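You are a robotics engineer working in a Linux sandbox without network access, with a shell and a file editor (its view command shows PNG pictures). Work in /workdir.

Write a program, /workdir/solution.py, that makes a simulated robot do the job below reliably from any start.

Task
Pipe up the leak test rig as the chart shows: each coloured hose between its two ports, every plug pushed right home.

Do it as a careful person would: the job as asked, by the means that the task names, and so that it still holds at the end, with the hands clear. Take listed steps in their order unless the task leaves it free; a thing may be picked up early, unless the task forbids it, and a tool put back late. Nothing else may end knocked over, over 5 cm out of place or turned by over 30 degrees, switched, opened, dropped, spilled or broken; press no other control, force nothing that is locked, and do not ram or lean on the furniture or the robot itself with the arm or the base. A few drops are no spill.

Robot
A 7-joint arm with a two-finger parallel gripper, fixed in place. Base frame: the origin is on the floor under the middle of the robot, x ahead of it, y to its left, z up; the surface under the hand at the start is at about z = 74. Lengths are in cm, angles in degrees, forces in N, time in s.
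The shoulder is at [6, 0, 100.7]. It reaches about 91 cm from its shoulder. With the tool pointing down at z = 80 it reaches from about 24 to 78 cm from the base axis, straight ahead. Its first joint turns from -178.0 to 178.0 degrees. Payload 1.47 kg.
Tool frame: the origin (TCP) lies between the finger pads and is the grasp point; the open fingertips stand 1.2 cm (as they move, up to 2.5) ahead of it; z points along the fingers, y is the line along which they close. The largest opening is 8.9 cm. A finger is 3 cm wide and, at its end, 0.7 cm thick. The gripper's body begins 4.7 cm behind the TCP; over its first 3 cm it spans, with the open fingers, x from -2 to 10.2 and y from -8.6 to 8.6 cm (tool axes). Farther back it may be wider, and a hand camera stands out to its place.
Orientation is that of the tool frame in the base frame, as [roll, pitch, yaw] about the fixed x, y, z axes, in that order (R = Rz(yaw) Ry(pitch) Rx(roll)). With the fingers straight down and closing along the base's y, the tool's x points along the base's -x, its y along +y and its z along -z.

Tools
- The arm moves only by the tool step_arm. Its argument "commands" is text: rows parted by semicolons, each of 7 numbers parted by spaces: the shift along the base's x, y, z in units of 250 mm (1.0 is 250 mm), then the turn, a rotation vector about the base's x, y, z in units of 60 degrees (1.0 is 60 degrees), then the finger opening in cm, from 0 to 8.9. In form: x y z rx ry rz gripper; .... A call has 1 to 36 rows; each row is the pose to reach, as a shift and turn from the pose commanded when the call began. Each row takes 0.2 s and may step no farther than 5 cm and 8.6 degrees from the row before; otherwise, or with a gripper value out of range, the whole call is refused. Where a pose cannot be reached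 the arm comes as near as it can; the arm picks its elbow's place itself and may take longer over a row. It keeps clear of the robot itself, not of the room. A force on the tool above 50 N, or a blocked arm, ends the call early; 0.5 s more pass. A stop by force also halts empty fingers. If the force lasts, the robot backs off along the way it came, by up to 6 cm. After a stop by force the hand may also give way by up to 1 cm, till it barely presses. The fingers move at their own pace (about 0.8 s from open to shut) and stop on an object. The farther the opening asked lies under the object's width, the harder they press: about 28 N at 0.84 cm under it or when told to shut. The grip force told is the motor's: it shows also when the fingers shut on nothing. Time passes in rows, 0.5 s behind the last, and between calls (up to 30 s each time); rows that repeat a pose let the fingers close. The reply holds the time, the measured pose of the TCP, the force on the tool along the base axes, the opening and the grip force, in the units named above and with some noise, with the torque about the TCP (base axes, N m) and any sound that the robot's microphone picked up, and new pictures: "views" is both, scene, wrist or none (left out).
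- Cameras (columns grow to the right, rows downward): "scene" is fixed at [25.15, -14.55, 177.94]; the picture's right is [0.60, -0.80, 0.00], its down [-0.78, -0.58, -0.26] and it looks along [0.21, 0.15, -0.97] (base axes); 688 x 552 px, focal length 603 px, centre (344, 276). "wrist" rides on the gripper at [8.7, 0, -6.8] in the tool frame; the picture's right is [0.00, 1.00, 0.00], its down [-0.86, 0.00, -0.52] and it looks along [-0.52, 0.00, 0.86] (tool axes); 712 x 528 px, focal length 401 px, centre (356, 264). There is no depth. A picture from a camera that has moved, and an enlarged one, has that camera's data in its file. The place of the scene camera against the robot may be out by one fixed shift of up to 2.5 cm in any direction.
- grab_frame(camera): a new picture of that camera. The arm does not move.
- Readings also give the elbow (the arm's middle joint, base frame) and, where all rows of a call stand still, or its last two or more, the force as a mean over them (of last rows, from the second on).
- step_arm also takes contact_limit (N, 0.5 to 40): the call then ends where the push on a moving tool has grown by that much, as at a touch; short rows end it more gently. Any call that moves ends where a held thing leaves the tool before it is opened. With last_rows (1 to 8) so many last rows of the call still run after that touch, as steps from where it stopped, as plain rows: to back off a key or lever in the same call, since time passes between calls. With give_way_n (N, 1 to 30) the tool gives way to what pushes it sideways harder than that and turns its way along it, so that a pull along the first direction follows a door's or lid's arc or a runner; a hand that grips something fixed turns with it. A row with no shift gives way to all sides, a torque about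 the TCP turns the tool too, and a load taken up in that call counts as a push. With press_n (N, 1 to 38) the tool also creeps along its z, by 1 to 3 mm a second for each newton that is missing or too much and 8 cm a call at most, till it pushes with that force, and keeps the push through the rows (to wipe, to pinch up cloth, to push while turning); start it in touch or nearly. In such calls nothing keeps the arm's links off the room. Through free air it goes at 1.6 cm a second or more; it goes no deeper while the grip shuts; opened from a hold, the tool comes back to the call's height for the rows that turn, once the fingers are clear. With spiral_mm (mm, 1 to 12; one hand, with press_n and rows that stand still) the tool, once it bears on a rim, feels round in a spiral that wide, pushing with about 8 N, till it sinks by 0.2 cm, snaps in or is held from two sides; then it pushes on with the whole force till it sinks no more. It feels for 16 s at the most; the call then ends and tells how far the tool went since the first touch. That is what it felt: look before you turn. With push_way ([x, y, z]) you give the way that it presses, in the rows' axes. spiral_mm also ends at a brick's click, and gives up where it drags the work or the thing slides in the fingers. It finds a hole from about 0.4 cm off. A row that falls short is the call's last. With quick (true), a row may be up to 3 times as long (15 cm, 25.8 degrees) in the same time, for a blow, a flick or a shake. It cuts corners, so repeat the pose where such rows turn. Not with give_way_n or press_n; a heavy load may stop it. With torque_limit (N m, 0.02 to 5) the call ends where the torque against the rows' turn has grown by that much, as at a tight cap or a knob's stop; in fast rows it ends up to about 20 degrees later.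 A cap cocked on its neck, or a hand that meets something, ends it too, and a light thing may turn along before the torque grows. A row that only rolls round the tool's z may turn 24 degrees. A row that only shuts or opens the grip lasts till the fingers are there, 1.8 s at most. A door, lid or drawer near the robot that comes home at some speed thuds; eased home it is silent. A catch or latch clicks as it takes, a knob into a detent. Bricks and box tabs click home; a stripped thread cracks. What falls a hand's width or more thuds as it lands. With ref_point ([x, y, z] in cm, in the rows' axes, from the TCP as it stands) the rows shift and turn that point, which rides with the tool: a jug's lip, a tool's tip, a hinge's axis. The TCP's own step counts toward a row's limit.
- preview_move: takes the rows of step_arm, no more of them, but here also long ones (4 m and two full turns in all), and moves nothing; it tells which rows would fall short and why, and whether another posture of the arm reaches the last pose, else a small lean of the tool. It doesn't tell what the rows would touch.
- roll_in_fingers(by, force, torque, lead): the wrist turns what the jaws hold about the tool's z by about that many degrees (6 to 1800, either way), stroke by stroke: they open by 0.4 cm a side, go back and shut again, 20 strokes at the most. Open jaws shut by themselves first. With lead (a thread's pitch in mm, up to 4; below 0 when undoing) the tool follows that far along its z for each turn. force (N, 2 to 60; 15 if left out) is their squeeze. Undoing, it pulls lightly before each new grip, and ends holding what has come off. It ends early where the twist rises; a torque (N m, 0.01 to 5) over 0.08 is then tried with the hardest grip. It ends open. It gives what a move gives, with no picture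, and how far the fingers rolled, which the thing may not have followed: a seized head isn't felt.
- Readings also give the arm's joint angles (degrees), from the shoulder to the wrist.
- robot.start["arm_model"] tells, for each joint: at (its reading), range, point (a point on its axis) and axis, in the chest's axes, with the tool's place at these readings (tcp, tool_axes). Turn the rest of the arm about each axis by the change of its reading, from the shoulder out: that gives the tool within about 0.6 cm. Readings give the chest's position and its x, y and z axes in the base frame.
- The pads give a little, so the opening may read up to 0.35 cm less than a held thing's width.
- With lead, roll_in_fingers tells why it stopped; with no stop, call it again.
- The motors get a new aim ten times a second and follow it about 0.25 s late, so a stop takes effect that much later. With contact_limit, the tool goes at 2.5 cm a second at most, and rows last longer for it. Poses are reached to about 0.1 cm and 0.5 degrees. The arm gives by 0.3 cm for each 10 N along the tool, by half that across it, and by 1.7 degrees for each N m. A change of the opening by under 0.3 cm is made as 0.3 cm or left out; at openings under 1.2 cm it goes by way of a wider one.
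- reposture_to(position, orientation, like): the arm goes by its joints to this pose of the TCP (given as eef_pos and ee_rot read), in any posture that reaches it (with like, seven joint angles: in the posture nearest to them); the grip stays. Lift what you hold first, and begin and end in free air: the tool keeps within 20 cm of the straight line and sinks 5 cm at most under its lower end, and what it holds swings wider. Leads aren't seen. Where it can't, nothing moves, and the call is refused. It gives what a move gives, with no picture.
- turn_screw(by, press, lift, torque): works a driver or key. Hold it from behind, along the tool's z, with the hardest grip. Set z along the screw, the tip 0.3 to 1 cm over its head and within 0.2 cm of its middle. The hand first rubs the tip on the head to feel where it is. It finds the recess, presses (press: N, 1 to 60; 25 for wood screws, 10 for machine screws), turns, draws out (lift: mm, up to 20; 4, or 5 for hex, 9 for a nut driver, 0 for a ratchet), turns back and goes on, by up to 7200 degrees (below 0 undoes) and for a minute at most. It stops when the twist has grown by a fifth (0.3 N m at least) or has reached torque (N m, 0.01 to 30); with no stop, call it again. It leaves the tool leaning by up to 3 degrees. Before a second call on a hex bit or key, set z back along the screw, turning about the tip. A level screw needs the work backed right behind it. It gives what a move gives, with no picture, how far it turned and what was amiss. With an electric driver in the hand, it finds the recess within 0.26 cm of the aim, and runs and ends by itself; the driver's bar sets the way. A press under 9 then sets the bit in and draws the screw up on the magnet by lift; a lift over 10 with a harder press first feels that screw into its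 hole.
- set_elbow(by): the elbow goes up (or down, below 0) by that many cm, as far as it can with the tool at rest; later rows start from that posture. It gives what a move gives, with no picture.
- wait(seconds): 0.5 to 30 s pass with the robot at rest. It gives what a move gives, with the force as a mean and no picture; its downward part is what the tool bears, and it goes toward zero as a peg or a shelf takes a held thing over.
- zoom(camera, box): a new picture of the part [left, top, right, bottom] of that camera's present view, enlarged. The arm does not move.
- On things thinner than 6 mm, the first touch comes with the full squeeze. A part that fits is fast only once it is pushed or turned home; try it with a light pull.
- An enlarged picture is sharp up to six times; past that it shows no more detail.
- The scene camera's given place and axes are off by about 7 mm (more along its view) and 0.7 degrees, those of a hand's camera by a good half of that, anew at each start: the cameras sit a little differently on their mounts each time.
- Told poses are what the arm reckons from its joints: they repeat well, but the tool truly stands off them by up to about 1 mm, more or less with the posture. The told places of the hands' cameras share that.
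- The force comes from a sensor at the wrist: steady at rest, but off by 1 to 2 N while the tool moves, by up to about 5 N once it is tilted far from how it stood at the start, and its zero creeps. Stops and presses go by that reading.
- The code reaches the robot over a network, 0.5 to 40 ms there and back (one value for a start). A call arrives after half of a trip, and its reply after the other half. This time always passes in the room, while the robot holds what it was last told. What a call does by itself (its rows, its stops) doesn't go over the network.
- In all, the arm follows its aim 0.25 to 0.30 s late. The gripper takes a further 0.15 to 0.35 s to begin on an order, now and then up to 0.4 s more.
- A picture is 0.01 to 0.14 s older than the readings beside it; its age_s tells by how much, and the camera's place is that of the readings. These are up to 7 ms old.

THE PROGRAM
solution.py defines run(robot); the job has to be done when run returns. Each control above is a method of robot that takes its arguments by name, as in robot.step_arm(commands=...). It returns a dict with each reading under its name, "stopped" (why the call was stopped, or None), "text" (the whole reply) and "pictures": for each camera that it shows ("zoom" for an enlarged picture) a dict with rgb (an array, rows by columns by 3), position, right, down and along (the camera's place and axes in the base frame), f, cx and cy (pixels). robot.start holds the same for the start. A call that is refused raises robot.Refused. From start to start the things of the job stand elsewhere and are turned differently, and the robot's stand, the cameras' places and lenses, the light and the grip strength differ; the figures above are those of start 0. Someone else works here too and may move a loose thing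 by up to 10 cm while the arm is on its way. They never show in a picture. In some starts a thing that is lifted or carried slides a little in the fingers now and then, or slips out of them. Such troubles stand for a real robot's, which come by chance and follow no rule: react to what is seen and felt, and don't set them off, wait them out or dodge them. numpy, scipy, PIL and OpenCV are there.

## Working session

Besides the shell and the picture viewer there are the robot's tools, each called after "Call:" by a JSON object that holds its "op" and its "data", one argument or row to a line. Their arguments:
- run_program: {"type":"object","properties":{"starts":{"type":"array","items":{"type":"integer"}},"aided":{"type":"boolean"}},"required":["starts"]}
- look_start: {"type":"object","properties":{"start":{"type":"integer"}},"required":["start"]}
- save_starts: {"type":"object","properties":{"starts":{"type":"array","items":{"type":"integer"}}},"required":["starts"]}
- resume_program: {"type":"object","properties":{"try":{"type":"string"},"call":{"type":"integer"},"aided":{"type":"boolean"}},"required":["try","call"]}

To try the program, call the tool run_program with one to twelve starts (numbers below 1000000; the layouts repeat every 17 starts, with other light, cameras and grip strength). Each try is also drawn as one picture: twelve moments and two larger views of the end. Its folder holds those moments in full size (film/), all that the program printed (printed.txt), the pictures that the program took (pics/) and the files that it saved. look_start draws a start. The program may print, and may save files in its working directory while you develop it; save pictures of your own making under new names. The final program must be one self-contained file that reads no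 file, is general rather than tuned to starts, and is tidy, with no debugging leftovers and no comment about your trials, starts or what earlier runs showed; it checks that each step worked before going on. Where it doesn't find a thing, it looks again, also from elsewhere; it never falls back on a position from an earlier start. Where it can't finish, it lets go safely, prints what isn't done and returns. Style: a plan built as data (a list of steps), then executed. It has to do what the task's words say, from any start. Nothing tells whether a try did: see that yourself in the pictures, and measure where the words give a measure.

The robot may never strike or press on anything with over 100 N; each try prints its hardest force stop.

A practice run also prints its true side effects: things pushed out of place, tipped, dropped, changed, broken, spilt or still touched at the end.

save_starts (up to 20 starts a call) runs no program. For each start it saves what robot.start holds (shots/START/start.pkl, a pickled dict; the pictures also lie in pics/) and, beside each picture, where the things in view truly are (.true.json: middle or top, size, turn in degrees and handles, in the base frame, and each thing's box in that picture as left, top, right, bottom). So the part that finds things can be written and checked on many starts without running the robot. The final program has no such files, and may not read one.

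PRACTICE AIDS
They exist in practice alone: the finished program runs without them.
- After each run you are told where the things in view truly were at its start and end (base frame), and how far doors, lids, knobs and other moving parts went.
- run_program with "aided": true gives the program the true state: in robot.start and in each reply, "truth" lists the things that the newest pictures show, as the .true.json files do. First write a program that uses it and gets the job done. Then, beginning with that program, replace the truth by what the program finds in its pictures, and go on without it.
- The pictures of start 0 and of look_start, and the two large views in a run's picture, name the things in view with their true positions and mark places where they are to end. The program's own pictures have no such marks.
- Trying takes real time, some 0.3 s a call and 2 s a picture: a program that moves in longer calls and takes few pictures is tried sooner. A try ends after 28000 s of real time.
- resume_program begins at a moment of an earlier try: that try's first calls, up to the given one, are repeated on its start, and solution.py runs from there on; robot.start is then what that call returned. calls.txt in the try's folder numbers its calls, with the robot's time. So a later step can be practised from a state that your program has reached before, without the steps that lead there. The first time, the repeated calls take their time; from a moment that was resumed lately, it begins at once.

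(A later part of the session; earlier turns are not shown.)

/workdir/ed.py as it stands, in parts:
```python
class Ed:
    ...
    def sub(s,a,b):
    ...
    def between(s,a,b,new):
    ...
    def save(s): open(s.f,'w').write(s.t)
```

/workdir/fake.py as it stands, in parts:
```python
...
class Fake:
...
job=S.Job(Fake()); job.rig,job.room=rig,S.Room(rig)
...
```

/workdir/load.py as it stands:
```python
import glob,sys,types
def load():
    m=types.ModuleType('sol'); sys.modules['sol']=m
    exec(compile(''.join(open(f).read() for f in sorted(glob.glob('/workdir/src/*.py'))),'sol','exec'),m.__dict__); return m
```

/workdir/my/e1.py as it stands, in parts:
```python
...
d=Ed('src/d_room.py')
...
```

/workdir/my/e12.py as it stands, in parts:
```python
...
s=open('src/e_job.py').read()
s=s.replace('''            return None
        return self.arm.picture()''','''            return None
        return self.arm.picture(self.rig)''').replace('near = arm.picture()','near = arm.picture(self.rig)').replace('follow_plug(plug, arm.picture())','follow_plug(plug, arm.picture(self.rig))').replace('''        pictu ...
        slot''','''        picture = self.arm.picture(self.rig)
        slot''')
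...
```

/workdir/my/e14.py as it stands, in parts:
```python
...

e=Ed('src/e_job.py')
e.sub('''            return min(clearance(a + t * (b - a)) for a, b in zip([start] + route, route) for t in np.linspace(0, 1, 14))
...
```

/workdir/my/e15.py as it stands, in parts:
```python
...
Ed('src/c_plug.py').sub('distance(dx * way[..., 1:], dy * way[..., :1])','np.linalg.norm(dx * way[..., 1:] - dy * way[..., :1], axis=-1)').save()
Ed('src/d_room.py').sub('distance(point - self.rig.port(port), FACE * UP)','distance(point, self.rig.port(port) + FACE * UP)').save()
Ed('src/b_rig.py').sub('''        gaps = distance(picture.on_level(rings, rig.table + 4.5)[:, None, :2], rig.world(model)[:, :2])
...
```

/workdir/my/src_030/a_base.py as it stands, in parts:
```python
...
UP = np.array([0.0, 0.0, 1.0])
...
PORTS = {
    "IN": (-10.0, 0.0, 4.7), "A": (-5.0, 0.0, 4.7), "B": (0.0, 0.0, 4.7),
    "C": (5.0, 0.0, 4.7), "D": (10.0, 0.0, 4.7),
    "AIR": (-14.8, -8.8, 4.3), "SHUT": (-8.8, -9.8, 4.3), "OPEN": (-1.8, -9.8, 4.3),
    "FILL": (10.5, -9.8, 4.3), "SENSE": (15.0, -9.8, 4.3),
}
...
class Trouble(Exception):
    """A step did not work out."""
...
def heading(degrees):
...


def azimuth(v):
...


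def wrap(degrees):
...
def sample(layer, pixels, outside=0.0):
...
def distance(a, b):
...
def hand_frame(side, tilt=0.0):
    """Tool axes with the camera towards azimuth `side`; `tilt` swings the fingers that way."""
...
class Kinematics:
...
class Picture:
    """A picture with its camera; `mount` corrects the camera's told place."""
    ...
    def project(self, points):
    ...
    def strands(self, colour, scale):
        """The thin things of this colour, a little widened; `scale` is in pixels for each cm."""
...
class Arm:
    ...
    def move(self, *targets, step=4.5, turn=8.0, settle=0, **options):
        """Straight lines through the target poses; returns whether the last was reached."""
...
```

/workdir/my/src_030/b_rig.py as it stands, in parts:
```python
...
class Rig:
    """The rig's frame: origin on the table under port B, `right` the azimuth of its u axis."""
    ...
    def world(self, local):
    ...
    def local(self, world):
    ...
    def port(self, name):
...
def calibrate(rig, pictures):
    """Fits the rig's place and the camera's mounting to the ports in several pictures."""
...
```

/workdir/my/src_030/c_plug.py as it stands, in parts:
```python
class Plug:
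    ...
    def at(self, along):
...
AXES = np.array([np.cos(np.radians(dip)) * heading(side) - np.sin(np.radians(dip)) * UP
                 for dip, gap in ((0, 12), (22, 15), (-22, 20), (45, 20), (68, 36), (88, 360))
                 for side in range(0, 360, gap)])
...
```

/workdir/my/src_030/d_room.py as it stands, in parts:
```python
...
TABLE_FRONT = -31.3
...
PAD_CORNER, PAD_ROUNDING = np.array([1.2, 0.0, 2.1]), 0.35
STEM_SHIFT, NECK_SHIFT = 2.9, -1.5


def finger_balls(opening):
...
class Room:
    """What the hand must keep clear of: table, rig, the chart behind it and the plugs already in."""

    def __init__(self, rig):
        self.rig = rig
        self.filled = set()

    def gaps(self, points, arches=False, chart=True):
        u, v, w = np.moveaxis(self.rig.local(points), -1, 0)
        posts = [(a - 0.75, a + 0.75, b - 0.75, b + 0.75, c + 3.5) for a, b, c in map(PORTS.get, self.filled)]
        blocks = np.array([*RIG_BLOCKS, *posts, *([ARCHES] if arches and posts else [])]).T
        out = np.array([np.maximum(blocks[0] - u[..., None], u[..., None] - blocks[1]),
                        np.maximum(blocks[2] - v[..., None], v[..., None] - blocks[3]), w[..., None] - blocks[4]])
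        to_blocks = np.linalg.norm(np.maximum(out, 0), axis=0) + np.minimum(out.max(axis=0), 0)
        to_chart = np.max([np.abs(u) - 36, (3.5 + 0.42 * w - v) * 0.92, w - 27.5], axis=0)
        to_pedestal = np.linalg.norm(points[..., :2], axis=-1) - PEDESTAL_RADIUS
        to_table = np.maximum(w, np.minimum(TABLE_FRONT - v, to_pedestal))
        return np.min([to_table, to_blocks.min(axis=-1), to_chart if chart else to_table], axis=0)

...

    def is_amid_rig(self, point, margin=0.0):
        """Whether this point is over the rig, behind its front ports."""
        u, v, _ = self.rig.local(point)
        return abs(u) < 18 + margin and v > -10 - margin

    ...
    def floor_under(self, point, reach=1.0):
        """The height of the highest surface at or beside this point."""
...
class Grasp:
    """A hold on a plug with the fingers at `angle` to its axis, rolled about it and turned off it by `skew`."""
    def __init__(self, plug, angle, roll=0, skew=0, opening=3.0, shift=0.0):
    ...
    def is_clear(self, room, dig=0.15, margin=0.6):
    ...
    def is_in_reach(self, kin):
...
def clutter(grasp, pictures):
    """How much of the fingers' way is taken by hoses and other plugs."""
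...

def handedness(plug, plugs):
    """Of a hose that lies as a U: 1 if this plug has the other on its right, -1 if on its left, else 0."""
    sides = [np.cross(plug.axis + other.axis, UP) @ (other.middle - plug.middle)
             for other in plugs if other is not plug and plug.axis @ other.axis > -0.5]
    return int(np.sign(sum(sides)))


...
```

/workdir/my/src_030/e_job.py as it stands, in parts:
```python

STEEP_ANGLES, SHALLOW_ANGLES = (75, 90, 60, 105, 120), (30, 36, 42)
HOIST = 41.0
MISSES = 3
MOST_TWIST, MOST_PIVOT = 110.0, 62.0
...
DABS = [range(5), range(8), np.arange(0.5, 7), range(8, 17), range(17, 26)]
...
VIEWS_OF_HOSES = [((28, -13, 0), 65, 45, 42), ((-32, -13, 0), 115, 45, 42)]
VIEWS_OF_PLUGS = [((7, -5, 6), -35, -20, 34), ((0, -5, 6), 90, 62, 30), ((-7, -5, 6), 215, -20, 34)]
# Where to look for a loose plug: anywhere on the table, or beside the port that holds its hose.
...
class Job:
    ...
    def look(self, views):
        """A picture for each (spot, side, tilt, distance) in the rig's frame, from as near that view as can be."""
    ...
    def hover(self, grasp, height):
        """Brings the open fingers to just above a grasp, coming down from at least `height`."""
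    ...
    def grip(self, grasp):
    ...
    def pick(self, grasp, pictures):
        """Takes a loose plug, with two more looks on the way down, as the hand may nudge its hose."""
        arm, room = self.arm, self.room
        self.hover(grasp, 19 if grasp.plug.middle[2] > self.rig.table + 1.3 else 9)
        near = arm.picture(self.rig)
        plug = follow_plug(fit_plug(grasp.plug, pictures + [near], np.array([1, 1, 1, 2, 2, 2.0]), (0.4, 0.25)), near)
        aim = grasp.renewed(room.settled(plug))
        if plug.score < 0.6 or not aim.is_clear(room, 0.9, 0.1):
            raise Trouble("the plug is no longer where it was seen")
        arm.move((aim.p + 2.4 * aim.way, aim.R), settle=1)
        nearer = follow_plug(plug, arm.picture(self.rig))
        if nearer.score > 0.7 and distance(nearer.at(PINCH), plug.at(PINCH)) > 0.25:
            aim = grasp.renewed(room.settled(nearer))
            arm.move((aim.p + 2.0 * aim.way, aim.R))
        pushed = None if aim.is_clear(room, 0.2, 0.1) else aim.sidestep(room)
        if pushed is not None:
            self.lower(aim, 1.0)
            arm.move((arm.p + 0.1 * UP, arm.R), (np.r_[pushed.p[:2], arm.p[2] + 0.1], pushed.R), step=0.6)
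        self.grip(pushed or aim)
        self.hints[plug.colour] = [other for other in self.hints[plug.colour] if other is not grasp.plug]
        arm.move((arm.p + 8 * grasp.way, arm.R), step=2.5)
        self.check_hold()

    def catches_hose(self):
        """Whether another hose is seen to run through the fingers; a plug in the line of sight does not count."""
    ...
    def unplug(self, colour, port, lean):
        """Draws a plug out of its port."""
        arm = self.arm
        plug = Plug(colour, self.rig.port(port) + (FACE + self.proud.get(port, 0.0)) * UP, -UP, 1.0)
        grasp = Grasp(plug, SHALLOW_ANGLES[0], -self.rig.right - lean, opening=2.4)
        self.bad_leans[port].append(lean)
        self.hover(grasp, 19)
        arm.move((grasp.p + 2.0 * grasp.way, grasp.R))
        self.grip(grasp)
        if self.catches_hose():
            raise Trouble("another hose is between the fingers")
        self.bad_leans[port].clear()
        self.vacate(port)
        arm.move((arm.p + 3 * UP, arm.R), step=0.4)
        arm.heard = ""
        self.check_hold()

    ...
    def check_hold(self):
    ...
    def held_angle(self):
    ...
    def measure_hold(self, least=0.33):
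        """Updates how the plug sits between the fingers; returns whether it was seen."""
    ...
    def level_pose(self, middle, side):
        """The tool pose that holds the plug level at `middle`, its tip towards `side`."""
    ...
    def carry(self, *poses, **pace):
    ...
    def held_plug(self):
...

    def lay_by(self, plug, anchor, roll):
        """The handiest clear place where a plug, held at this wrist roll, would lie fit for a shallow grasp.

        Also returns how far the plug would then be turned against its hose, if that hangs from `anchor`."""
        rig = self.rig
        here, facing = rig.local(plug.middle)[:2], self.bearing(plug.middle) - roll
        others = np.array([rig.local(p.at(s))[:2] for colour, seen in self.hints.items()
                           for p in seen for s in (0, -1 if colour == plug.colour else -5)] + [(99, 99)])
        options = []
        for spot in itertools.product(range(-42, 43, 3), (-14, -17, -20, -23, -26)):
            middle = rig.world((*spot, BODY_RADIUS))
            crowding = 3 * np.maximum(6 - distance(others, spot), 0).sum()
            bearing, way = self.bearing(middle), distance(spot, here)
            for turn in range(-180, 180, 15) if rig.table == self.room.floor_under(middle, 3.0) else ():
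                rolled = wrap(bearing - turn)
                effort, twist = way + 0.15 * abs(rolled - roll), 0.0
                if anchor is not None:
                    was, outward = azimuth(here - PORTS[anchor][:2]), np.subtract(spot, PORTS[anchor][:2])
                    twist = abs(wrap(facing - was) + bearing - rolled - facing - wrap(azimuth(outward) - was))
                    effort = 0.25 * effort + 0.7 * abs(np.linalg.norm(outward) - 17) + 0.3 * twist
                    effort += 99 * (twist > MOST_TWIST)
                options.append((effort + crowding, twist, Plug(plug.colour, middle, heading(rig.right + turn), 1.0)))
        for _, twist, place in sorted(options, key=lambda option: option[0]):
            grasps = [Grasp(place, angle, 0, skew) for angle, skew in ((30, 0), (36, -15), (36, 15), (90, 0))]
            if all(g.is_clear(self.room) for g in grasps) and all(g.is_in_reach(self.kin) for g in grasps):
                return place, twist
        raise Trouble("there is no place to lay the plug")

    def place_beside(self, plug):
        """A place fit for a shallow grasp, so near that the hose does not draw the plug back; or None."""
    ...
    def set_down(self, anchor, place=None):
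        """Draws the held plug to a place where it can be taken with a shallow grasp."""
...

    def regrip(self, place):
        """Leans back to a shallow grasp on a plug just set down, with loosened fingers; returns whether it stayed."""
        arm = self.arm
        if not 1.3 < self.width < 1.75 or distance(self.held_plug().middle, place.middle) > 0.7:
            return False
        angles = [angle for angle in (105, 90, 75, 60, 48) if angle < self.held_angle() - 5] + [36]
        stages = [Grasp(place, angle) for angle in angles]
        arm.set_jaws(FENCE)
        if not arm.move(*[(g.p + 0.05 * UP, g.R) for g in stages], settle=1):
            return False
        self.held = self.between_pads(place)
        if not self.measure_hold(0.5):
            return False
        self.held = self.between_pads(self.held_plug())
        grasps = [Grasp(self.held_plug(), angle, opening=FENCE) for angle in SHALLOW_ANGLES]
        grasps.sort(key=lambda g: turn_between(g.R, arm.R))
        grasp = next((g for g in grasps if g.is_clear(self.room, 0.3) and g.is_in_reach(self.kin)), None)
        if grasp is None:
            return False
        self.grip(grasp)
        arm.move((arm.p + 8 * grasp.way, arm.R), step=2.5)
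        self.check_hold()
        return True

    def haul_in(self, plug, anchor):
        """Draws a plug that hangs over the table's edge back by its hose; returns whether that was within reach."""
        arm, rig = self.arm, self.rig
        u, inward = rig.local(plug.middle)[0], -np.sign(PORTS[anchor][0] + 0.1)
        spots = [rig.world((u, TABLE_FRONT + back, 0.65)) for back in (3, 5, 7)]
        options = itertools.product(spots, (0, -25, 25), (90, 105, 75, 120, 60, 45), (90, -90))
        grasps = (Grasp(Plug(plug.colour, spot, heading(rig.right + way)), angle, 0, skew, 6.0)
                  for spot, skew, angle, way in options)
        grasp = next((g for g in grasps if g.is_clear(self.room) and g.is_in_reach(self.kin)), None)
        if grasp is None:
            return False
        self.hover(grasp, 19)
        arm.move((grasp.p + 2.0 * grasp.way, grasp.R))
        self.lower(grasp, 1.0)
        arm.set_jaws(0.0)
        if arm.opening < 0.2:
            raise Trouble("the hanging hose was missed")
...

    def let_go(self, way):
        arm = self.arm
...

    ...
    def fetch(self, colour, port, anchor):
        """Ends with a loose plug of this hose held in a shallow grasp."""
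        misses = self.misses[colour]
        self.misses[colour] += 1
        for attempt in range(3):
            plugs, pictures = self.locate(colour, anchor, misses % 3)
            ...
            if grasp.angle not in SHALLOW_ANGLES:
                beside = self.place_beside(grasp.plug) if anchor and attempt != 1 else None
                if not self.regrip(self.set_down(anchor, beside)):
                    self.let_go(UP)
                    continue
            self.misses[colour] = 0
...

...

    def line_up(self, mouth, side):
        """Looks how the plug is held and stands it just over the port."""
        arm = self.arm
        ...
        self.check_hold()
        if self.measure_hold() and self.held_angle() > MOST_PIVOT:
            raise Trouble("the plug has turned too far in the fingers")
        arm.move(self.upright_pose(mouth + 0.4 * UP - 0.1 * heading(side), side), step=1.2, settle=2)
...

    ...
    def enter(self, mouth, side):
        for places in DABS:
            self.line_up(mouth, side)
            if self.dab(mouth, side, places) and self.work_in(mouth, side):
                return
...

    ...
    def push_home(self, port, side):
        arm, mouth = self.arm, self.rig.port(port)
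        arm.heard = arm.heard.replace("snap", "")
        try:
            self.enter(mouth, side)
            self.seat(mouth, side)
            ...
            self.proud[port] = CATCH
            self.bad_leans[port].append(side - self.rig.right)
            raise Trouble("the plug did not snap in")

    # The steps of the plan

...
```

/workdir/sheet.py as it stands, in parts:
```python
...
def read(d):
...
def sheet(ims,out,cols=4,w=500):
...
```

View /workdir/my/sheet.png

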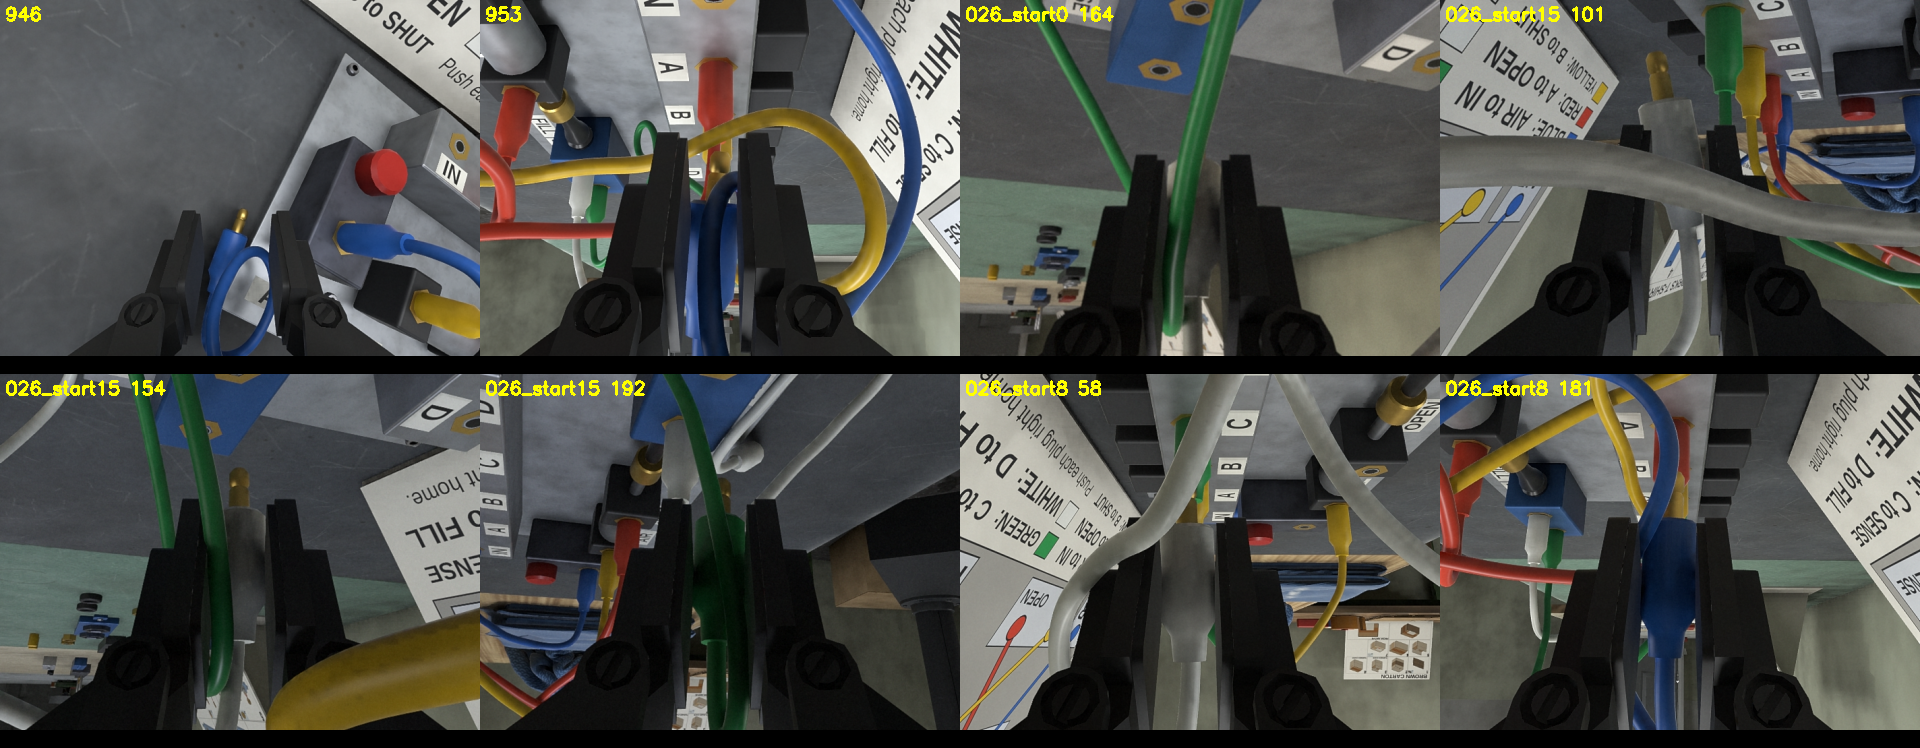

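```bash
cd /workdir; cat > my/e16.py <<'E'
from ed import Ed
e=Ed('src/d_room.py')
e.sub('''def handedness(plug, plugs):''','''def hose_stretches(pictures, colour, around, room):
    """Short straight stretches of a hose that three or more pictures agree on, each given as if it were a plug."""
    layers = []
    for picture in pictures:
        scale = picture.f / distance(around, picture.position)
        layers.append(cv2.GaussianBlur(picture.strands(colour, scale), (0, 0), 0.2 * scale))

    def seen(points):
        return np.array([sample(layer, picture.project(points)) for layer, picture in zip(layers, pictures)])

    steps = np.arange(-18, 18, 0.3)
    grid = np.stack(np.meshgrid(steps, steps, np.arange(0.3, 14, 0.3)), axis=-1).reshape(-1, 3)
    grid += [*around[:2], room.rig.table]
    grid = grid[(seen(grid) > 0.7).sum(axis=0) >= 3]
    grid = grid[room.gaps(grid) > 0.1]
    grid = grid[np.argsort(-seen(grid).sum(axis=0))]
    stretches = []
    while len(grid) and len(stretches) < 30:
        support = seen(grid[0] + np.linspace(-1.8, 1.8, 9)[:, None, None] * AXES).mean(axis=1)
        best = support.mean(axis=0).argmax()
        if (support[:, best] > 0.75).sum() >= 3:
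            stretches.append(Plug(colour, grid[0], AXES[best], support[:, best].mean()))
        grid = grid[distance(grid, grid[0]) > 1.6]
    return stretches


def hose_grasp(stretches, near, pictures, room, kin, avoid):
    """The least awkward grasp on one of these stretches of hose that is clear and within reach, or None."""
    options = []
    for stretch, way, roll, opening in itertools.product(stretches, (1, -1), (0, -20, 20, -40, 40), (3.2, 2.0)):
        height = max(stretch.middle[2] - 0.5, room.floor_under(stretch.middle, 0.0) + 0.62)
        bite = Plug(stretch.colour, np.r_[stretch.middle[:2], height], way * stretch.axis)
        base = (12 * (1 - stretch.score) + 12 * clutter(Grasp(bite, 90, roll, 0, opening), pictures)
                + 0.15 * distance(stretch.middle, near) + abs(roll) / 30 + (3.2 - opening))
        for angle in STEEP_ANGLES:
            grasp = Grasp(bite, angle, roll, 0, opening)
            grasp.cost = base + 4 * (1 + grasp.R[2, 2]) + 3 * sum(map(grasp.is_like, avoid))
            options.append(grasp)
    clear = (grasp for grasp in sorted(options, key=lambda g: g.cost) if grasp.is_clear(room))
    return next((grasp for grasp in itertools.islice(clear, 200) if grasp.is_in_reach(kin)), None)


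def handedness(plug, plugs):''')
e.sub('''STEM_SHIFT, NECK_SHIFT = 2.9, -1.5
''','''STEM_SHIFT, NECK_SHIFT = 2.9, -1.5
STEEP_ANGLES, SHALLOW_ANGLES = (75, 90, 60, 105, 120), (30, 36, 42)
''')
e.sub('''    def is_amid_rig(self''','''    def is_open_table(self, point, margin):
        """Whether there is bare table at this point and for `margin` beside it."""
        u, v, _ = self.rig.local(point)
        return abs(u) < 48 - margin and TABLE_FRONT + margin < v < 0 and self.floor_under(point, margin) == self.rig.table

    def is_amid_rig(self''')
e.save()

e=Ed('src/e_job.py')
e.sub('''STEEP_ANGLES, SHALLOW_ANGLES = (75, 90, 60, 105, 120), (30, 36, 42)
HOIST = 41.0''','''HOIST, TRAIL = 41.0, 22.0''')
e.sub('''        arm.move((arm.p + 8 * grasp.way, arm.R), step=2.5)
        self.check_hold()

    def catches_hose''','''        self.lift(grasp)

    def lift(self, grasp):
        self.arm.move((self.arm.p + 8 * grasp.way, self.arm.R), step=2.5, settle=1)
        self.check_hold()
        if grasp.angle in SHALLOW_ANGLES and not self.measure_hold():
            raise Trouble("the plug is not seen alone between the fingers")

    def catches_hose''')
e.sub('''        self.grip(grasp)
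        arm.move((arm.p + 8 * grasp.way, arm.R), step=2.5)
        self.check_hold()
        return True
''','''        self.grip(grasp)
        self.lift(grasp)
        return True
''')
e.sub('''    def lay_by(self, plug, anchor, roll):
        """The handiest clear place where a plug, held at this wrist roll, would lie fit for a shallow grasp.

        Also returns how far the plug would then be turned against its hose, if that hangs from `anchor`."""''','''    def lay_by(self, plug, anchor, roll, trail=0.0):
        """The handiest clear place where a plug, held at this wrist roll, would lie fit for a shallow grasp.

        `trail` is the room wanted behind it for its hose. Also returns how far the plug would then be
        turned against its hose, if that hangs from `anchor`."""''')
e.sub('''            for turn in range(-180, 180, 15) if rig.table == self.room.floor_under(middle, 3.0) else ():
''','''            for turn in range(-180, 180, 15) if self.room.is_open_table(middle, 3.0) else ():
''')
e.sub('''            grasps = [Grasp(place, angle, 0, skew) for angle, skew in ((30, 0), (36, -15), (36, 15), (90, 0))]
''','''            if not all(self.room.is_open_table(place.at(-along), 3.0) for along in np.arange(trail, 0, -5)):
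                continue
            grasps = [Grasp(place, angle, 0, skew) for angle, skew in ((30, 0), (36, -15), (36, 15), (90, 0))]
''')
e.sub('''    def regrip(self, place):''','''    def trail_out(self):
        """Lifts a whole hose by what is held and trails it along the table, so that its plugs come to lie apart."""
        arm = self.arm
        place = self.lay_by(self.held_plug(), None, arm.q[6], TRAIL)[0]
        aloft, *down = [self.level_pose(place.at(-share * TRAIL) + height * UP, azimuth(place.axis))
                        for share, height in ((1.0, HOIST - 3), (0.85, 25), (0.45, 9))]
        self.carry((np.r_[arm.p[:2], self.rig.table + HOIST - 3], arm.R), aloft, ease=5)
        self.carry(*down, step=2.5)
        return self.set_down(None, place)

    def regrip(self, place):''')
e.between('''    def haul_in(self, plug, anchor):''','''    def let_go(self, way):''','''    def take_hose(self, colour, near, anchor):
        """Takes a hose itself, about at this point and well away from `anchor`; returns whether it could be had."""
        arm, rig = self.arm, self.rig
        u, v, _ = rig.local(near)
        spot = (u, max(v, TABLE_FRONT + 5), 2)
        pictures = self.look([(spot, side, tilt, 32) for side, tilt in SIDES_OF_HOSE])
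        stretches = hose_stretches(pictures, colour, rig.world(spot), self.room) if len(pictures) > 2 else []
        stretches = [s for s in stretches if anchor is None or distance(s.middle, rig.port(anchor)) > 17]
        grasp = hose_grasp(stretches, near, pictures, self.room, self.kin, self.failed)
        if grasp is None:
            return False
        self.failed.append(grasp)
        self.hover(grasp, 19)
        arm.move((grasp.p + 2.0 * grasp.way, grasp.R))
        self.grip(grasp)
        if self.catches_hose():
            self.held = None
            raise Trouble("another hose is between the fingers")
        self.lift(grasp)
        return True

    def haul_out(self, colour):
        """Draws a loose hose whose plugs cannot be had onto the open table."""
        spots = [plug.middle for plug in self.hints[colour][:1]] + [self.rig.world((u, -4, 2)) for u in (0, -28, 28)]
        if any(self.take_hose(colour, spot, None) for spot in spots):
            self.trail_out()
            self.let_go(UP)

    def haul_in(self, plug, anchor):
        """Draws a plug that hangs over the table's edge back by its hose; returns whether that could be had."""
        if not self.take_hose(plug.colour, plug.middle, anchor):
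            return False
        u, v, _ = PORTS[anchor]
        goal = self.rig.world((u - 12 * np.sign(u + 0.1), -19, 7))
        upright = hand_frame(azimuth(self.arm.R[:, 1]) + 90)
        self.carry((goal, upright), (goal - 3 * UP, upright), step=2.0)
        self.hints[plug.colour] = [Plug(plug.colour, goal - 6 * UP, heading(self.rig.right - 90), 1.0)]
        self.let_go(UP)
        return True

''')
e.sub('''        u, v, _ = PORTS[anchor]
        goal =''','''        u = PORTS[anchor][0]
        goal =''')
e.sub('''VIEWS_OF_PLUGS =''','''SIDES_OF_HOSE = [(170, 0), (140, 55), (90, 28), (40, 55), (10, 0)]
VIEWS_OF_PLUGS =''')
e.sub('''        misses = self.misses[colour]
        self.misses[colour] += 1
''','''        if anchor is None and self.misses[colour] >= MISSES:
            self.misses[colour] = 0
            self.haul_out(colour)
        misses = self.misses[colour]
        self.misses[colour] += 1
''')
e.sub('''                beside = self.place_beside(grasp.plug) if anchor and attempt != 1 else None
                if not self.regrip(self.set_down(anchor, beside)):
''','''                beside = self.place_beside(grasp.plug) if anchor and attempt != 1 else None
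                place = self.trail_out() if anchor is None and (attempt or misses) else self.set_down(anchor, beside)
                if not self.regrip(place):
''')
e.sub('''    def line_up(self, mouth, side):
        """Looks how the plug is held and stands it just over the port."""''','''    def line_up(self, mouth, side, must_see):
        """Looks how the plug is held and stands it just over the port."""''')
e.sub('''        if self.measure_hold() and self.held_angle() > MOST_PIVOT:
''','''        if not self.measure_hold() and must_see:
            raise Trouble("the plug is not seen alone between the fingers")
        if self.held_angle() > MOST_PIVOT:
''')
e.sub('''        for places in DABS:
            self.line_up(mouth, side)
''','''        for number, places in enumerate(DABS):
            self.line_up(mouth, side, must_see=number > 0)
''')
e.sub('''        arm.heard = arm.heard.replace("snap", "")
''','''        arm.heard = arm.heard.replace("snap", "")
        self.bad_leans[port].append(side - self.rig.right)
''')
e.sub('''            self.bad_leans[port].append(side - self.rig.right)
            raise Trouble("the plug did not snap in")
''','''            raise Trouble("the plug did not snap in")
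        self.bad_leans[port].clear()
''')
e.save()
E
PYTHONPATH=. python3 my/e16.py; for f in src/*.py; do awk -v f=$(basename $f) 'length>120{print f":"NR": "$0}' $f; done; grep -n "bad_leans" src/e_job.py
```

```text
d_room.py:67:         return abs(u) < 48 - margin and TABLE_FRONT + margin < v < 0 and self.floor_under(point, margin) == self.rig.table
35:        self.bad_leans = {port: [] for port in PORTS}
241:        self.bad_leans[port].append(lean)
247:        self.bad_leans[port].clear()
523:            setbacks = sum(abs(wrap(2 * (turn - bad))) < 70 for bad in self.bad_leans[port])
541:        self.misses[colour] = MISSES if len(self.bad_leans[anchor]) % 3 < 2 else 0
690:        self.bad_leans[port].append(side - self.rig.right)
702:        self.bad_leans[port].clear()
```

```bash
cd /workdir; python3 - <<'E'
from ed import Ed
Ed('src/d_room.py').sub('''        return abs(u) < 48 - margin and TABLE_FRONT + margin < v < 0 and self.floor_under(point, margin) == self.rig.table
''','''        inside = abs(u) < 48 - margin and TABLE_FRONT + margin < v < 0
        return inside and self.floor_under(point, margin) == self.rig.table
''').save()
E
cat > t35.py <<'E'
import sys,json,glob,cv2,pickle,time,numpy as np,sheet
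from load import load; S=load()
r='runs/030_start110/'
def data(n):
    f=glob.glob(r+f'pics/{n:03d}_wrist.png')[0]; d=json.load(open(f[:-3]+'json')); d['rgb']=cv2.imread(f)[...,::-1]; return d
P=[S.Picture(data(n)) for n in (2,4,7,9,11,14,16)]
rig=next(x for x in map(S.match_rig,P) if x); rig,mount=S.calibrate(rig,P); print(rig.origin,rig.right,mount)
pickle.dump((rig.origin,rig.right,mount),open(r+'rig.pkl','wb'))
room=S.Room(rig); room.filled=set(S.PORTS)-{'AIR','IN'}
kin=S.Kinematics(pickle.load(open('shots/8/start.pkl','rb')))
pics=[S.Picture(data(n),mount,rig) for n in (969,971,974,988,994)]
t=time.time(); st=S.hose_stretches(pics,'blue',rig.world((-13,2,2)),room); print(len(st),time.time()-t)
for s in st: print(rig.local(s.middle).round(1),(s.axis@rig.axes).round(1),round(s.score,2))
t=time.time(); g=S.hose_grasp(st,rig.world((-13,2,2)),pics,room,kin,[]); print(time.time()-t)
if g: print(rig.local(g.plug.middle).round(1),g.angle,g.roll,g.opening,g.cost)
ims=[]
for p in pics:
    k=3; c=p.project(rig.world((-13,2,3))); o=np.clip(c-90,0,p.size-180).astype(int)
    im=cv2.resize(np.clip(p.image[o[1]:o[1]+180,o[0]:o[0]+180,::-1],0,255).astype(np.uint8),None,fx=k,fy=k,interpolation=cv2.INTER_CUBIC)
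    px=lambda x: tuple(((p.project(x)-o+.5)*k).astype(int).tolist())
    for s in st: cv2.line(im,px(s.at(-.6)),px(s.at(.6)),(0,255,255),1)
    if g:
        for b in S.finger_balls(g.opening): cv2.circle(im,px(g.p+g.R@b[:3]),2,(255,0,255),-1)
    ims.append((im,''))
sheet.sheet(ims,'my/sheet.png',3,640)
E
python3 t35.py; grep -h -A8 "^> haul_in" runs/02[5-9]*/trace.txt | grep -o "op 0\.[0-9]*" | sort | uniq -c
```

```text
[47.8605065  44.77033817 73.93632315] -44.893635559845585 [ 0.21526871  0.0070715   0.11969757 -0.00036559 -0.00631249 -0.00410595]
28 0.31630873680114746
[-13.2  -0.3   1.8] [ 0.3  0.6 -0.7] 0.99
[-13.9  -1.4   3. ] [ 0.1  0.4 -0.9] 0.93
[-13.6   4.3   2.4] [ 0.9  0.2 -0.4] 0.93
[-13.2   4.8   4.5] [ 0.8  0.5 -0.4] 0.94
[-12.8   0.9   0.9] [-0.4 -0.8  0.4] 0.93
[-16.2   4.8   4.5] [ 0.1  0.4 -0.9] 0.81
[-16.2   4.3   2.4] [ 0.5  0.5 -0.7] 0.87
[-14.7   4.1   5.1] [ 1.  -0.1  0. ] 0.94
[-13.    0.3   6.6] [ 0.3  0.6 -0.7] 0.83
[-12.6   1.2   4.5] [ 0.1  0.4 -0.9] 0.77
[-13.4   4.1   8.7] [ 0.6  0.3 -0.7] 0.7
[-16.4   3.7   5.7] [ 0.1  0.7 -0.7] 0.76
[-12.6   1.6   2.4] [ 0.  0. -1.] 0.79
[-9.2  4.5  3. ] [ 0.5  0.5 -0.7] 0.7
[-13.8   6.2   6.9] [-0.2  0.7 -0.7] 0.69
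[-12.1   4.5   7.5] [ 0.5  0.5 -0.7] 0.66
[-13.4   0.3   3.3] [-0.3 -0.3 -0.9] 0.75
[-14.9   3.5   3. ] [ 0.1  0.7 -0.7] 0.74
[-14.3   2.4   4.2] [ 0.3  0.6 -0.7] 0.61
[-15.5   1.6   5.1] [ 0.3  0.6 -0.7] 0.6
[-16.2   0.5   6.3] [ 0.3  0.6 -0.7] 0.59
[-16.4   2.9   3.9] [ 0.1  0.7 -0.7] 0.66
[-16.6  -0.8   7.8] [ 0.3  0.6 -0.7] 0.56
[-14.5   3.1   6.3] [ 0.3  0.6 -0.7] 0.68
[-14.1  -0.3   9.3] [ 0.5  0.5 -0.7] 0.57
[-15.5   2.    7.5] [ 0.3  0.6 -0.7] 0.54
[-13.6  -3.3   5.7] [ 0.5  0.5 -0.7] 0.5
[-15.3  -1.6  10.8] [ 0.5  0.5 -0.7] 0.52
0.7615699768066406
[-13.    0.3   6.1] 120 -20 3.2 4.082617401126942
      5 op 0.0
      2 op 0.4
      1 op 0.41
```

View /workdir/my/sheet.png

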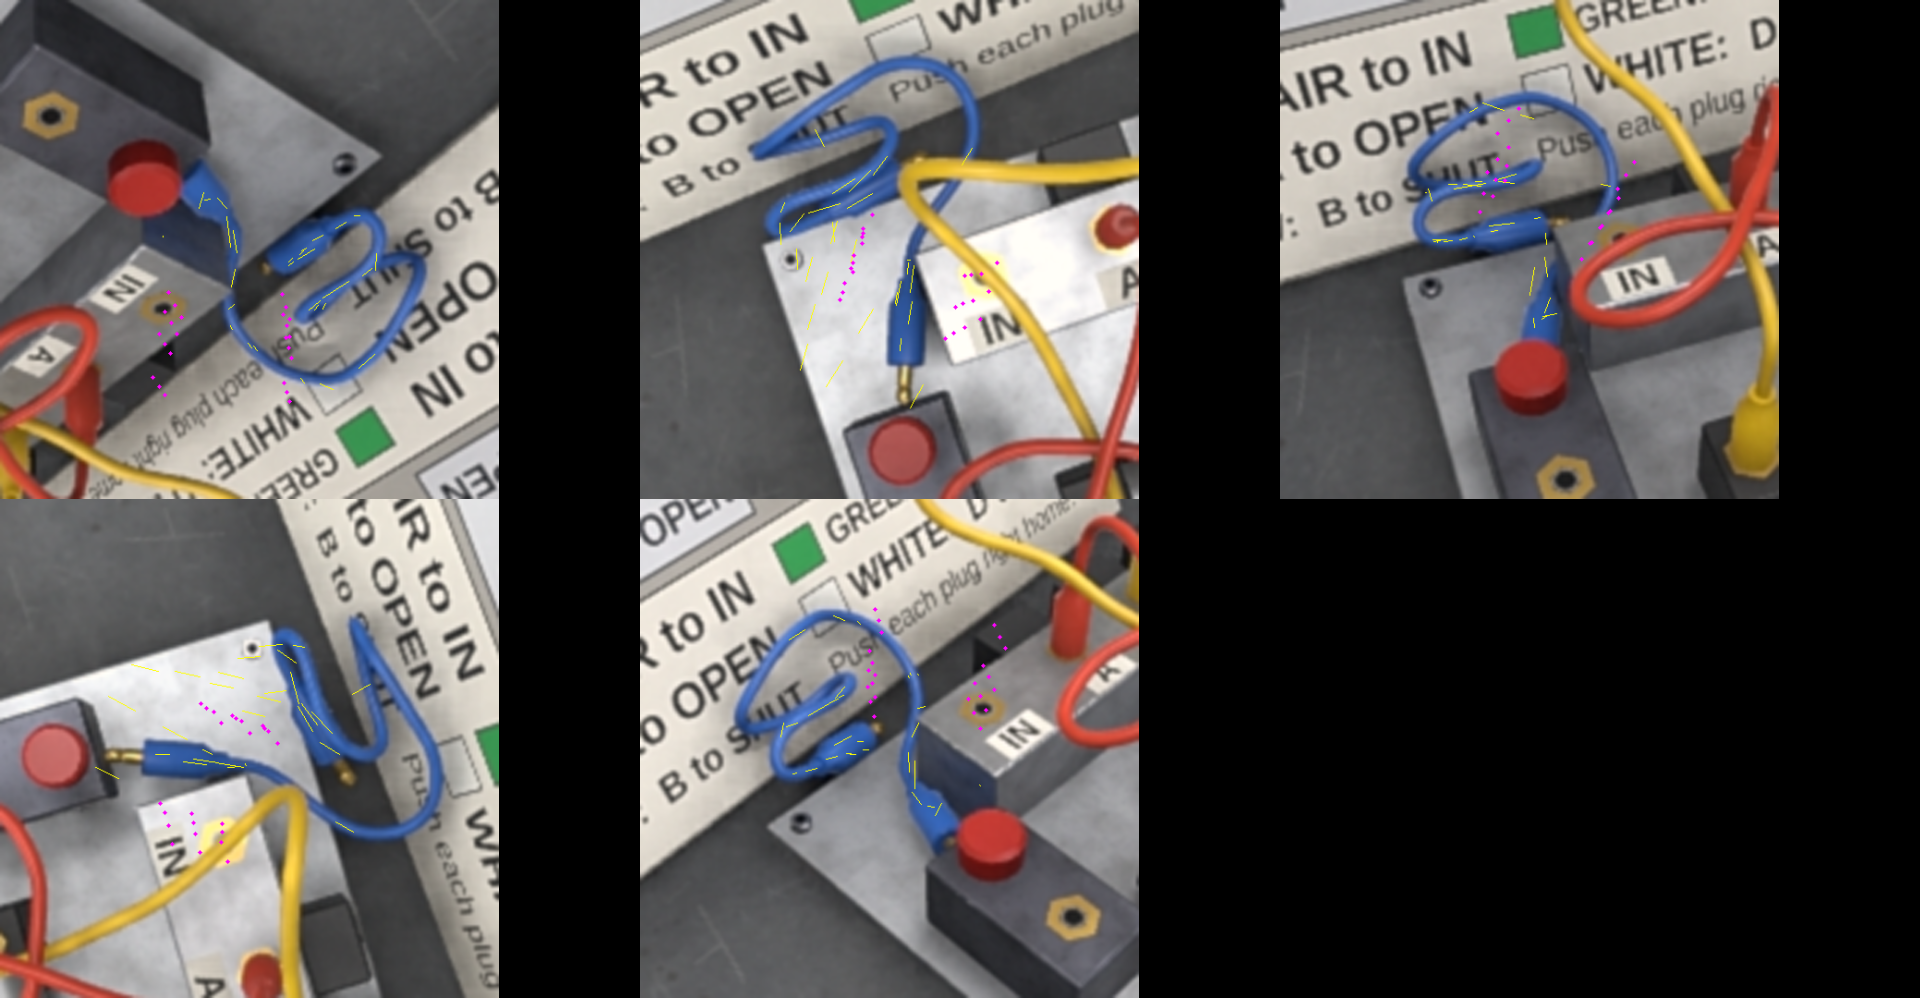

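```bash
cd /workdir; python3 - <<'E'
import json,glob,pickle,numpy as np
from load import load; S=load()
for k in range(17):
    ch=None
    for kk in (k,k+17):
        for f in glob.glob(f'shots/{kk}/pics/*.true.json'):
            d=json.load(open(f)); d=d if isinstance(d,list) else d.get('things',d)
            for t in d:
                if 'chart' in t['name']: ch=t
    rs=[f for f in glob.glob('runs/*/rig.pkl') if int(f.split('start')[1].split('/')[0])%17==k]
    if ch is None or not rs: print(k,ch is not None,len(rs)); continue
    o,r,m=pickle.load(open(rs[-1],'rb')); rig=S.Rig(o,r)
    print(k,rig.local(np.array(ch['centre'])).round(1),round(S.wrap(ch['yaw']-r),1),ch.get('size'),ch.get('tilt'))
E
```

```text
0 False 6
1 False 3
2 False 2
3 False 4
4 [-7.4 19.5 13.3] -2.3 [42.0, 19.3, 26.5] 0
5 [-9.4 21.3 13.4] 6.6 [42.0, 19.3, 26.5] 0
6 [-1.5 20.5 13.3] 10.0 [42.0, 19.3, 26.5] 0
7 [ 3.8 21.  13.3] 4.5 [42.0, 19.3, 26.5] 0
8 [-12.6  16.2  13.3] 3.9 [42.0, 19.3, 26.5] 0
9 False 1
10 [-5.4 21.1 13.3] -7.1 [42.0, 19.3, 26.5] 0
11 [10.  21.7 13.5] -8.0 [42.0, 19.3, 26.5] 0
12 False 1
13 False 6
14 False 2
15 False 2
16 False 1
```

```bash
cd /workdir; cat > my/e17.py <<'E'
from ed import Ed
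e=Ed('src/d_room.py')
e.sub('''    def __init__(self, rig):
        self.rig = rig
        self.filled = set()
''','''    def __init__(self, rig, filled=(), chart_foot=3.5):
        self.rig, self.filled, self.chart_foot = rig, set(filled), chart_foot
''')
e.sub('(3.5 + 0.42 * w - v)','(self.chart_foot + 0.42 * w - v)')
e.between('''def hose_stretches''','''def hose_grasp''','''def hose_stretches(pictures, colour, around, room):
    """Short straight stretches of a hose that the pictures agree on, each given as if it were a plug."""
    layers, quorum = [], max(3, len(pictures) - 1)
    for picture in pictures:
        scale = picture.f / distance(around, picture.position)
        layers.append(cv2.GaussianBlur(picture.strands(colour, scale) * picture.share(colour), (0, 0), 0.12 * scale))

    def seen(points):
        return np.array([sample(layer, picture.project(points)) for layer, picture in zip(layers, pictures)])

    steps = np.arange(-18, 18, 0.25)
    grid = np.stack(np.meshgrid(steps, steps, np.arange(0.3, 14, 0.25)), axis=-1).reshape(-1, 3)
    grid += [*around[:2], room.rig.table]
    grid = grid[(seen(grid) > 0.6).sum(axis=0) >= quorum]
    grid = grid[room.gaps(grid) > 0.1]
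    grid = grid[np.argsort(-seen(grid).sum(axis=0))]
    stretches = []
    while len(grid) and len(stretches) < 30:
        support = seen(grid[0] + np.linspace(-1.4, 1.4, 9)[:, None, None] * AXES).mean(axis=1)
        best = support.mean(axis=0).argmax()
        if (support[:, best] > 0.6).sum() >= quorum:
            stretches.append(Plug(colour, grid[0], AXES[best], support[:, best].mean()))
        grid = grid[distance(grid, grid[0]) > 1.6]
    return stretches


''')
e.sub('12 * (1 - stretch.score)','16 * (1 - stretch.score)')
e.save()
e=Ed('src/e_job.py')
e.sub('''        arm, rig = self.arm, self.rig
        u, v, _ = rig.local(near)
''','''        arm, rig, room = self.arm, self.rig, Room(self.rig, self.room.filled, chart_foot=6.0)
        u, v, _ = rig.local(near)
''')
e.sub('rig.world(spot), self.room) if len','rig.world(spot), room) if len')
e.sub('pictures, self.room, self.kin, self.failed)\n        if grasp is None:\n            return False\n        self.failed.append','pictures, room, self.kin, self.failed)\n        if grasp is None:\n            return False\n        self.failed.append')
e.save()
E
PYTHONPATH=. python3 my/e17.py; sed -i 's/(969,971,974,988,994)/(1026,1028,1032,1036,1009)/; s/room=S.Room(rig);/room=S.Room(rig,chart_foot=6.0);/' t35.py; python3 t35.py
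cat > t36.py <<'E'
import sys,glob,io,contextlib
for k in range(17):
    rs=[f for f in sorted(glob.glob('runs/*/rig.pkl')) if int(f.split('start')[1].split('/')[0])%17==k]
    sys.argv=['x',rs[-1][:-8]]
    src=open('fake.py').read().split('L=sheet.read')[0]; exec(src)
    Fake.grab_frame=lambda s,camera:{'pictures':{'wrist':st['pictures']['wrist']}}
    job.room.filled={'SHUT','B','OPEN','A'}
    out=[len(job.look([((u,v,2),side,tilt,32) for side,tilt in S.SIDES_OF_HOSE])) for u,v in ((-13,3),(13,3),(0,-4),(-28,-4),(28,-4),(-10,-26),(10,-26))]
    res=[]
    for u,v,az in ((-30,-15,-90),(30,-20,90),(-14,3,0)):
        p=S.Plug('blue',rig.world((u,v,7 if v>0 else .75)),S.heading(rig.right+az),1.0)
        g=next((g for g in (S.Grasp(S.Plug('blue',p.middle,w*p.axis),a) for a in (90,75,105,60,120) for w in (1,-1)) if g.is_in_reach(job.kin)),None)
        if g is None: res.append('-'); continue
        job.hover(g,9); job.arm.move((g.p+2*g.way,g.R)); job.grip(g); job.lift(g)
        t=time.time()
        try: pl=job.trail_out(); res.append(f"{rig.local(pl.middle)[:2].round()}{S.wrap(S.azimuth(pl.axis)-r):.0f} {time.time()-t:.0f}s")
        except S.Trouble as e: res.append(str(e))
        job.let_go(S.UP)
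    print(k,out,res)
E
python3 t36.py
```

```text
[47.8605065  44.77033817 73.93632315] -44.893635559845585 [ 0.21526871  0.0070715   0.11969757 -0.00036559 -0.00631249 -0.00410595]
23 0.41095757484436035
[-12.6   4.8   1.3] [ 0.3  0.3 -0.9] 0.99
[-14.1   4.5   2. ] [-0.7  0.2 -0.7] 0.98
[-13.2   4.7   4.5] [ 0.5  0.5 -0.7] 0.91
[-13.9   5.    0.3] [ 0.9  0.2 -0.4] 0.96
[-16.4   4.3   2.3] [ 0.4  0.1 -0.9] 0.8
[-11.9   5.5   3.8] [ 0.3  0.6 -0.7] 0.87
[-16.4   4.7   4. ] [-0.4 -0.1 -0.9] 0.8
[-13.9   7.5   5.5] [-0.9 -0.4  0. ] 0.86
[-8.4  6.2  2.3] [-0.1 -0.7 -0.7] 0.78
[-11.9   6.9   2.5] [-0.4  0.6 -0.7] 0.75
[-15.3   5.    1. ] [ 0.6  0.3 -0.7] 0.82
[-14.9   4.3   5. ] [-1.   0.1  0. ] 0.84
[-8.9  4.6  1.5] [ 0.3  0.3 -0.9] 0.68
[-14.8   7.    2.5] [ 0.9 -0.  -0.4] 0.83
[-12.1   7.8   5.5] [-0.8 -0.4  0.4] 0.84
[-8.7  7.3  3.5] [ 0.4 -0.6 -0.7] 0.73
[-13.4  -0.5   2. ] [ 0.3  0.6 -0.7] 0.8
[-13.9  -1.4   3.3] [ 0.3  0.3 -0.9] 0.75
[-12.8   0.4   0.8] [ 0.  0. -1.] 0.77
[-15.3   7.1   4.8] [-0.7 -0.1 -0.7] 0.78
[-11.8   5.7   0.3] [ 0.3  0.6 -0.7] 0.78
[-16.5   4.1   5.8] [ 0.  0. -1.] 0.63
[-12.8   1.1   2.3] [ 0.5  0.8 -0.4] 0.66
0.6150064468383789
[-14.9   4.3   4.5] 90 -20 3.2 5.091640379020986
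0 [5, 5, 5, 5, 5, 4, 4] ['[-30. -23.]-90 0s', '[ 24. -17.]150 0s', '[-24. -14.]30 0s']
1 [5, 5, 5, 5, 5, 4, 4] ['[-30. -23.]-105 0s', '[ 24. -17.]150 0s', '[-24. -14.]30 0s']
2 [4, 4, 5, 5, 5, 5, 5] ['[-27. -26.]-90 0s', '[ 30. -20.]0 0s', '[ -9. -20.]-180 0s']
3 [5, 5, 5, 5, 5, 5, 5] ['[-27. -23.]-90 0s', '[ 30. -20.]0 0s', '[-24. -14.]30 0s']
4 [5, 5, 5, 5, 5, 5, 5] ['[-30. -23.]-90 0s', '[ 24. -17.]150 0s', '[-24. -14.]30 0s']
5 [5, 5, 5, 5, 5, 5, 5] ['[-30. -23.]-90 0s', '[ 24. -17.]150 0s', '[-24. -14.]30 0s']
6 [5, 5, 5, 5, 5, 4, 4] ['[-30. -23.]-90 0s', '[ 24. -17.]150 0s', '[-24. -14.]30 0s']
7 [5, 5, 5, 5, 5, 4, 4] ['[-30. -23.]-75 0s', '[ 24. -17.]150 0s', '[-24. -14.]30 0s']
8 [5, 5, 5, 5, 5, 5, 5] ['[-27. -23.]-90 0s', '[ 30. -20.]0 0s', '[-24. -14.]30 0s']
9 [4, 4, 5, 5, 5, 5, 5] ['[-27. -26.]-90 0s', '[ 30. -20.]0 0s', '[ -9. -20.]-180 0s']
10 [5, 5, 5, 5, 5, 5, 5] ['[-30. -23.]-90 0s', '[ 24. -17.]150 0s', '[-24. -14.]30 0s']
11 [5, 5, 5, 5, 5, 4, 4] ['[-30. -23.]-90 0s', '[ 30. -20.]0 0s', '[-24. -14.]30 0s']
12 [4, 4, 5, 5, 5, 5, 5] ['[-27. -26.]-90 0s', '[ 30. -20.]0 0s', '[ -9. -20.]-180 0s']
13 [5, 5, 5, 5, 5, 5, 5] ['[-27. -23.]-90 0s', '[ 30. -20.]0 0s', '[-24. -14.]30 0s']
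14 [5, 5, 5, 5, 5, 4, 4] ['[-33. -23.]-90 0s', '[ 24. -17.]150 0s', '[-24. -14.]30 0s']
15 [5, 5, 5, 5, 5, 5, 5] ['[-33. -23.]-90 0s', '[ 24. -17.]150 0s', '[-24. -14.]30 0s']
16 [4, 4, 5, 5, 5, 5, 5] ['[-27. -26.]-90 0s', '[ 30. -20.]0 0s', '[ -9. -20.]-180 0s']
```

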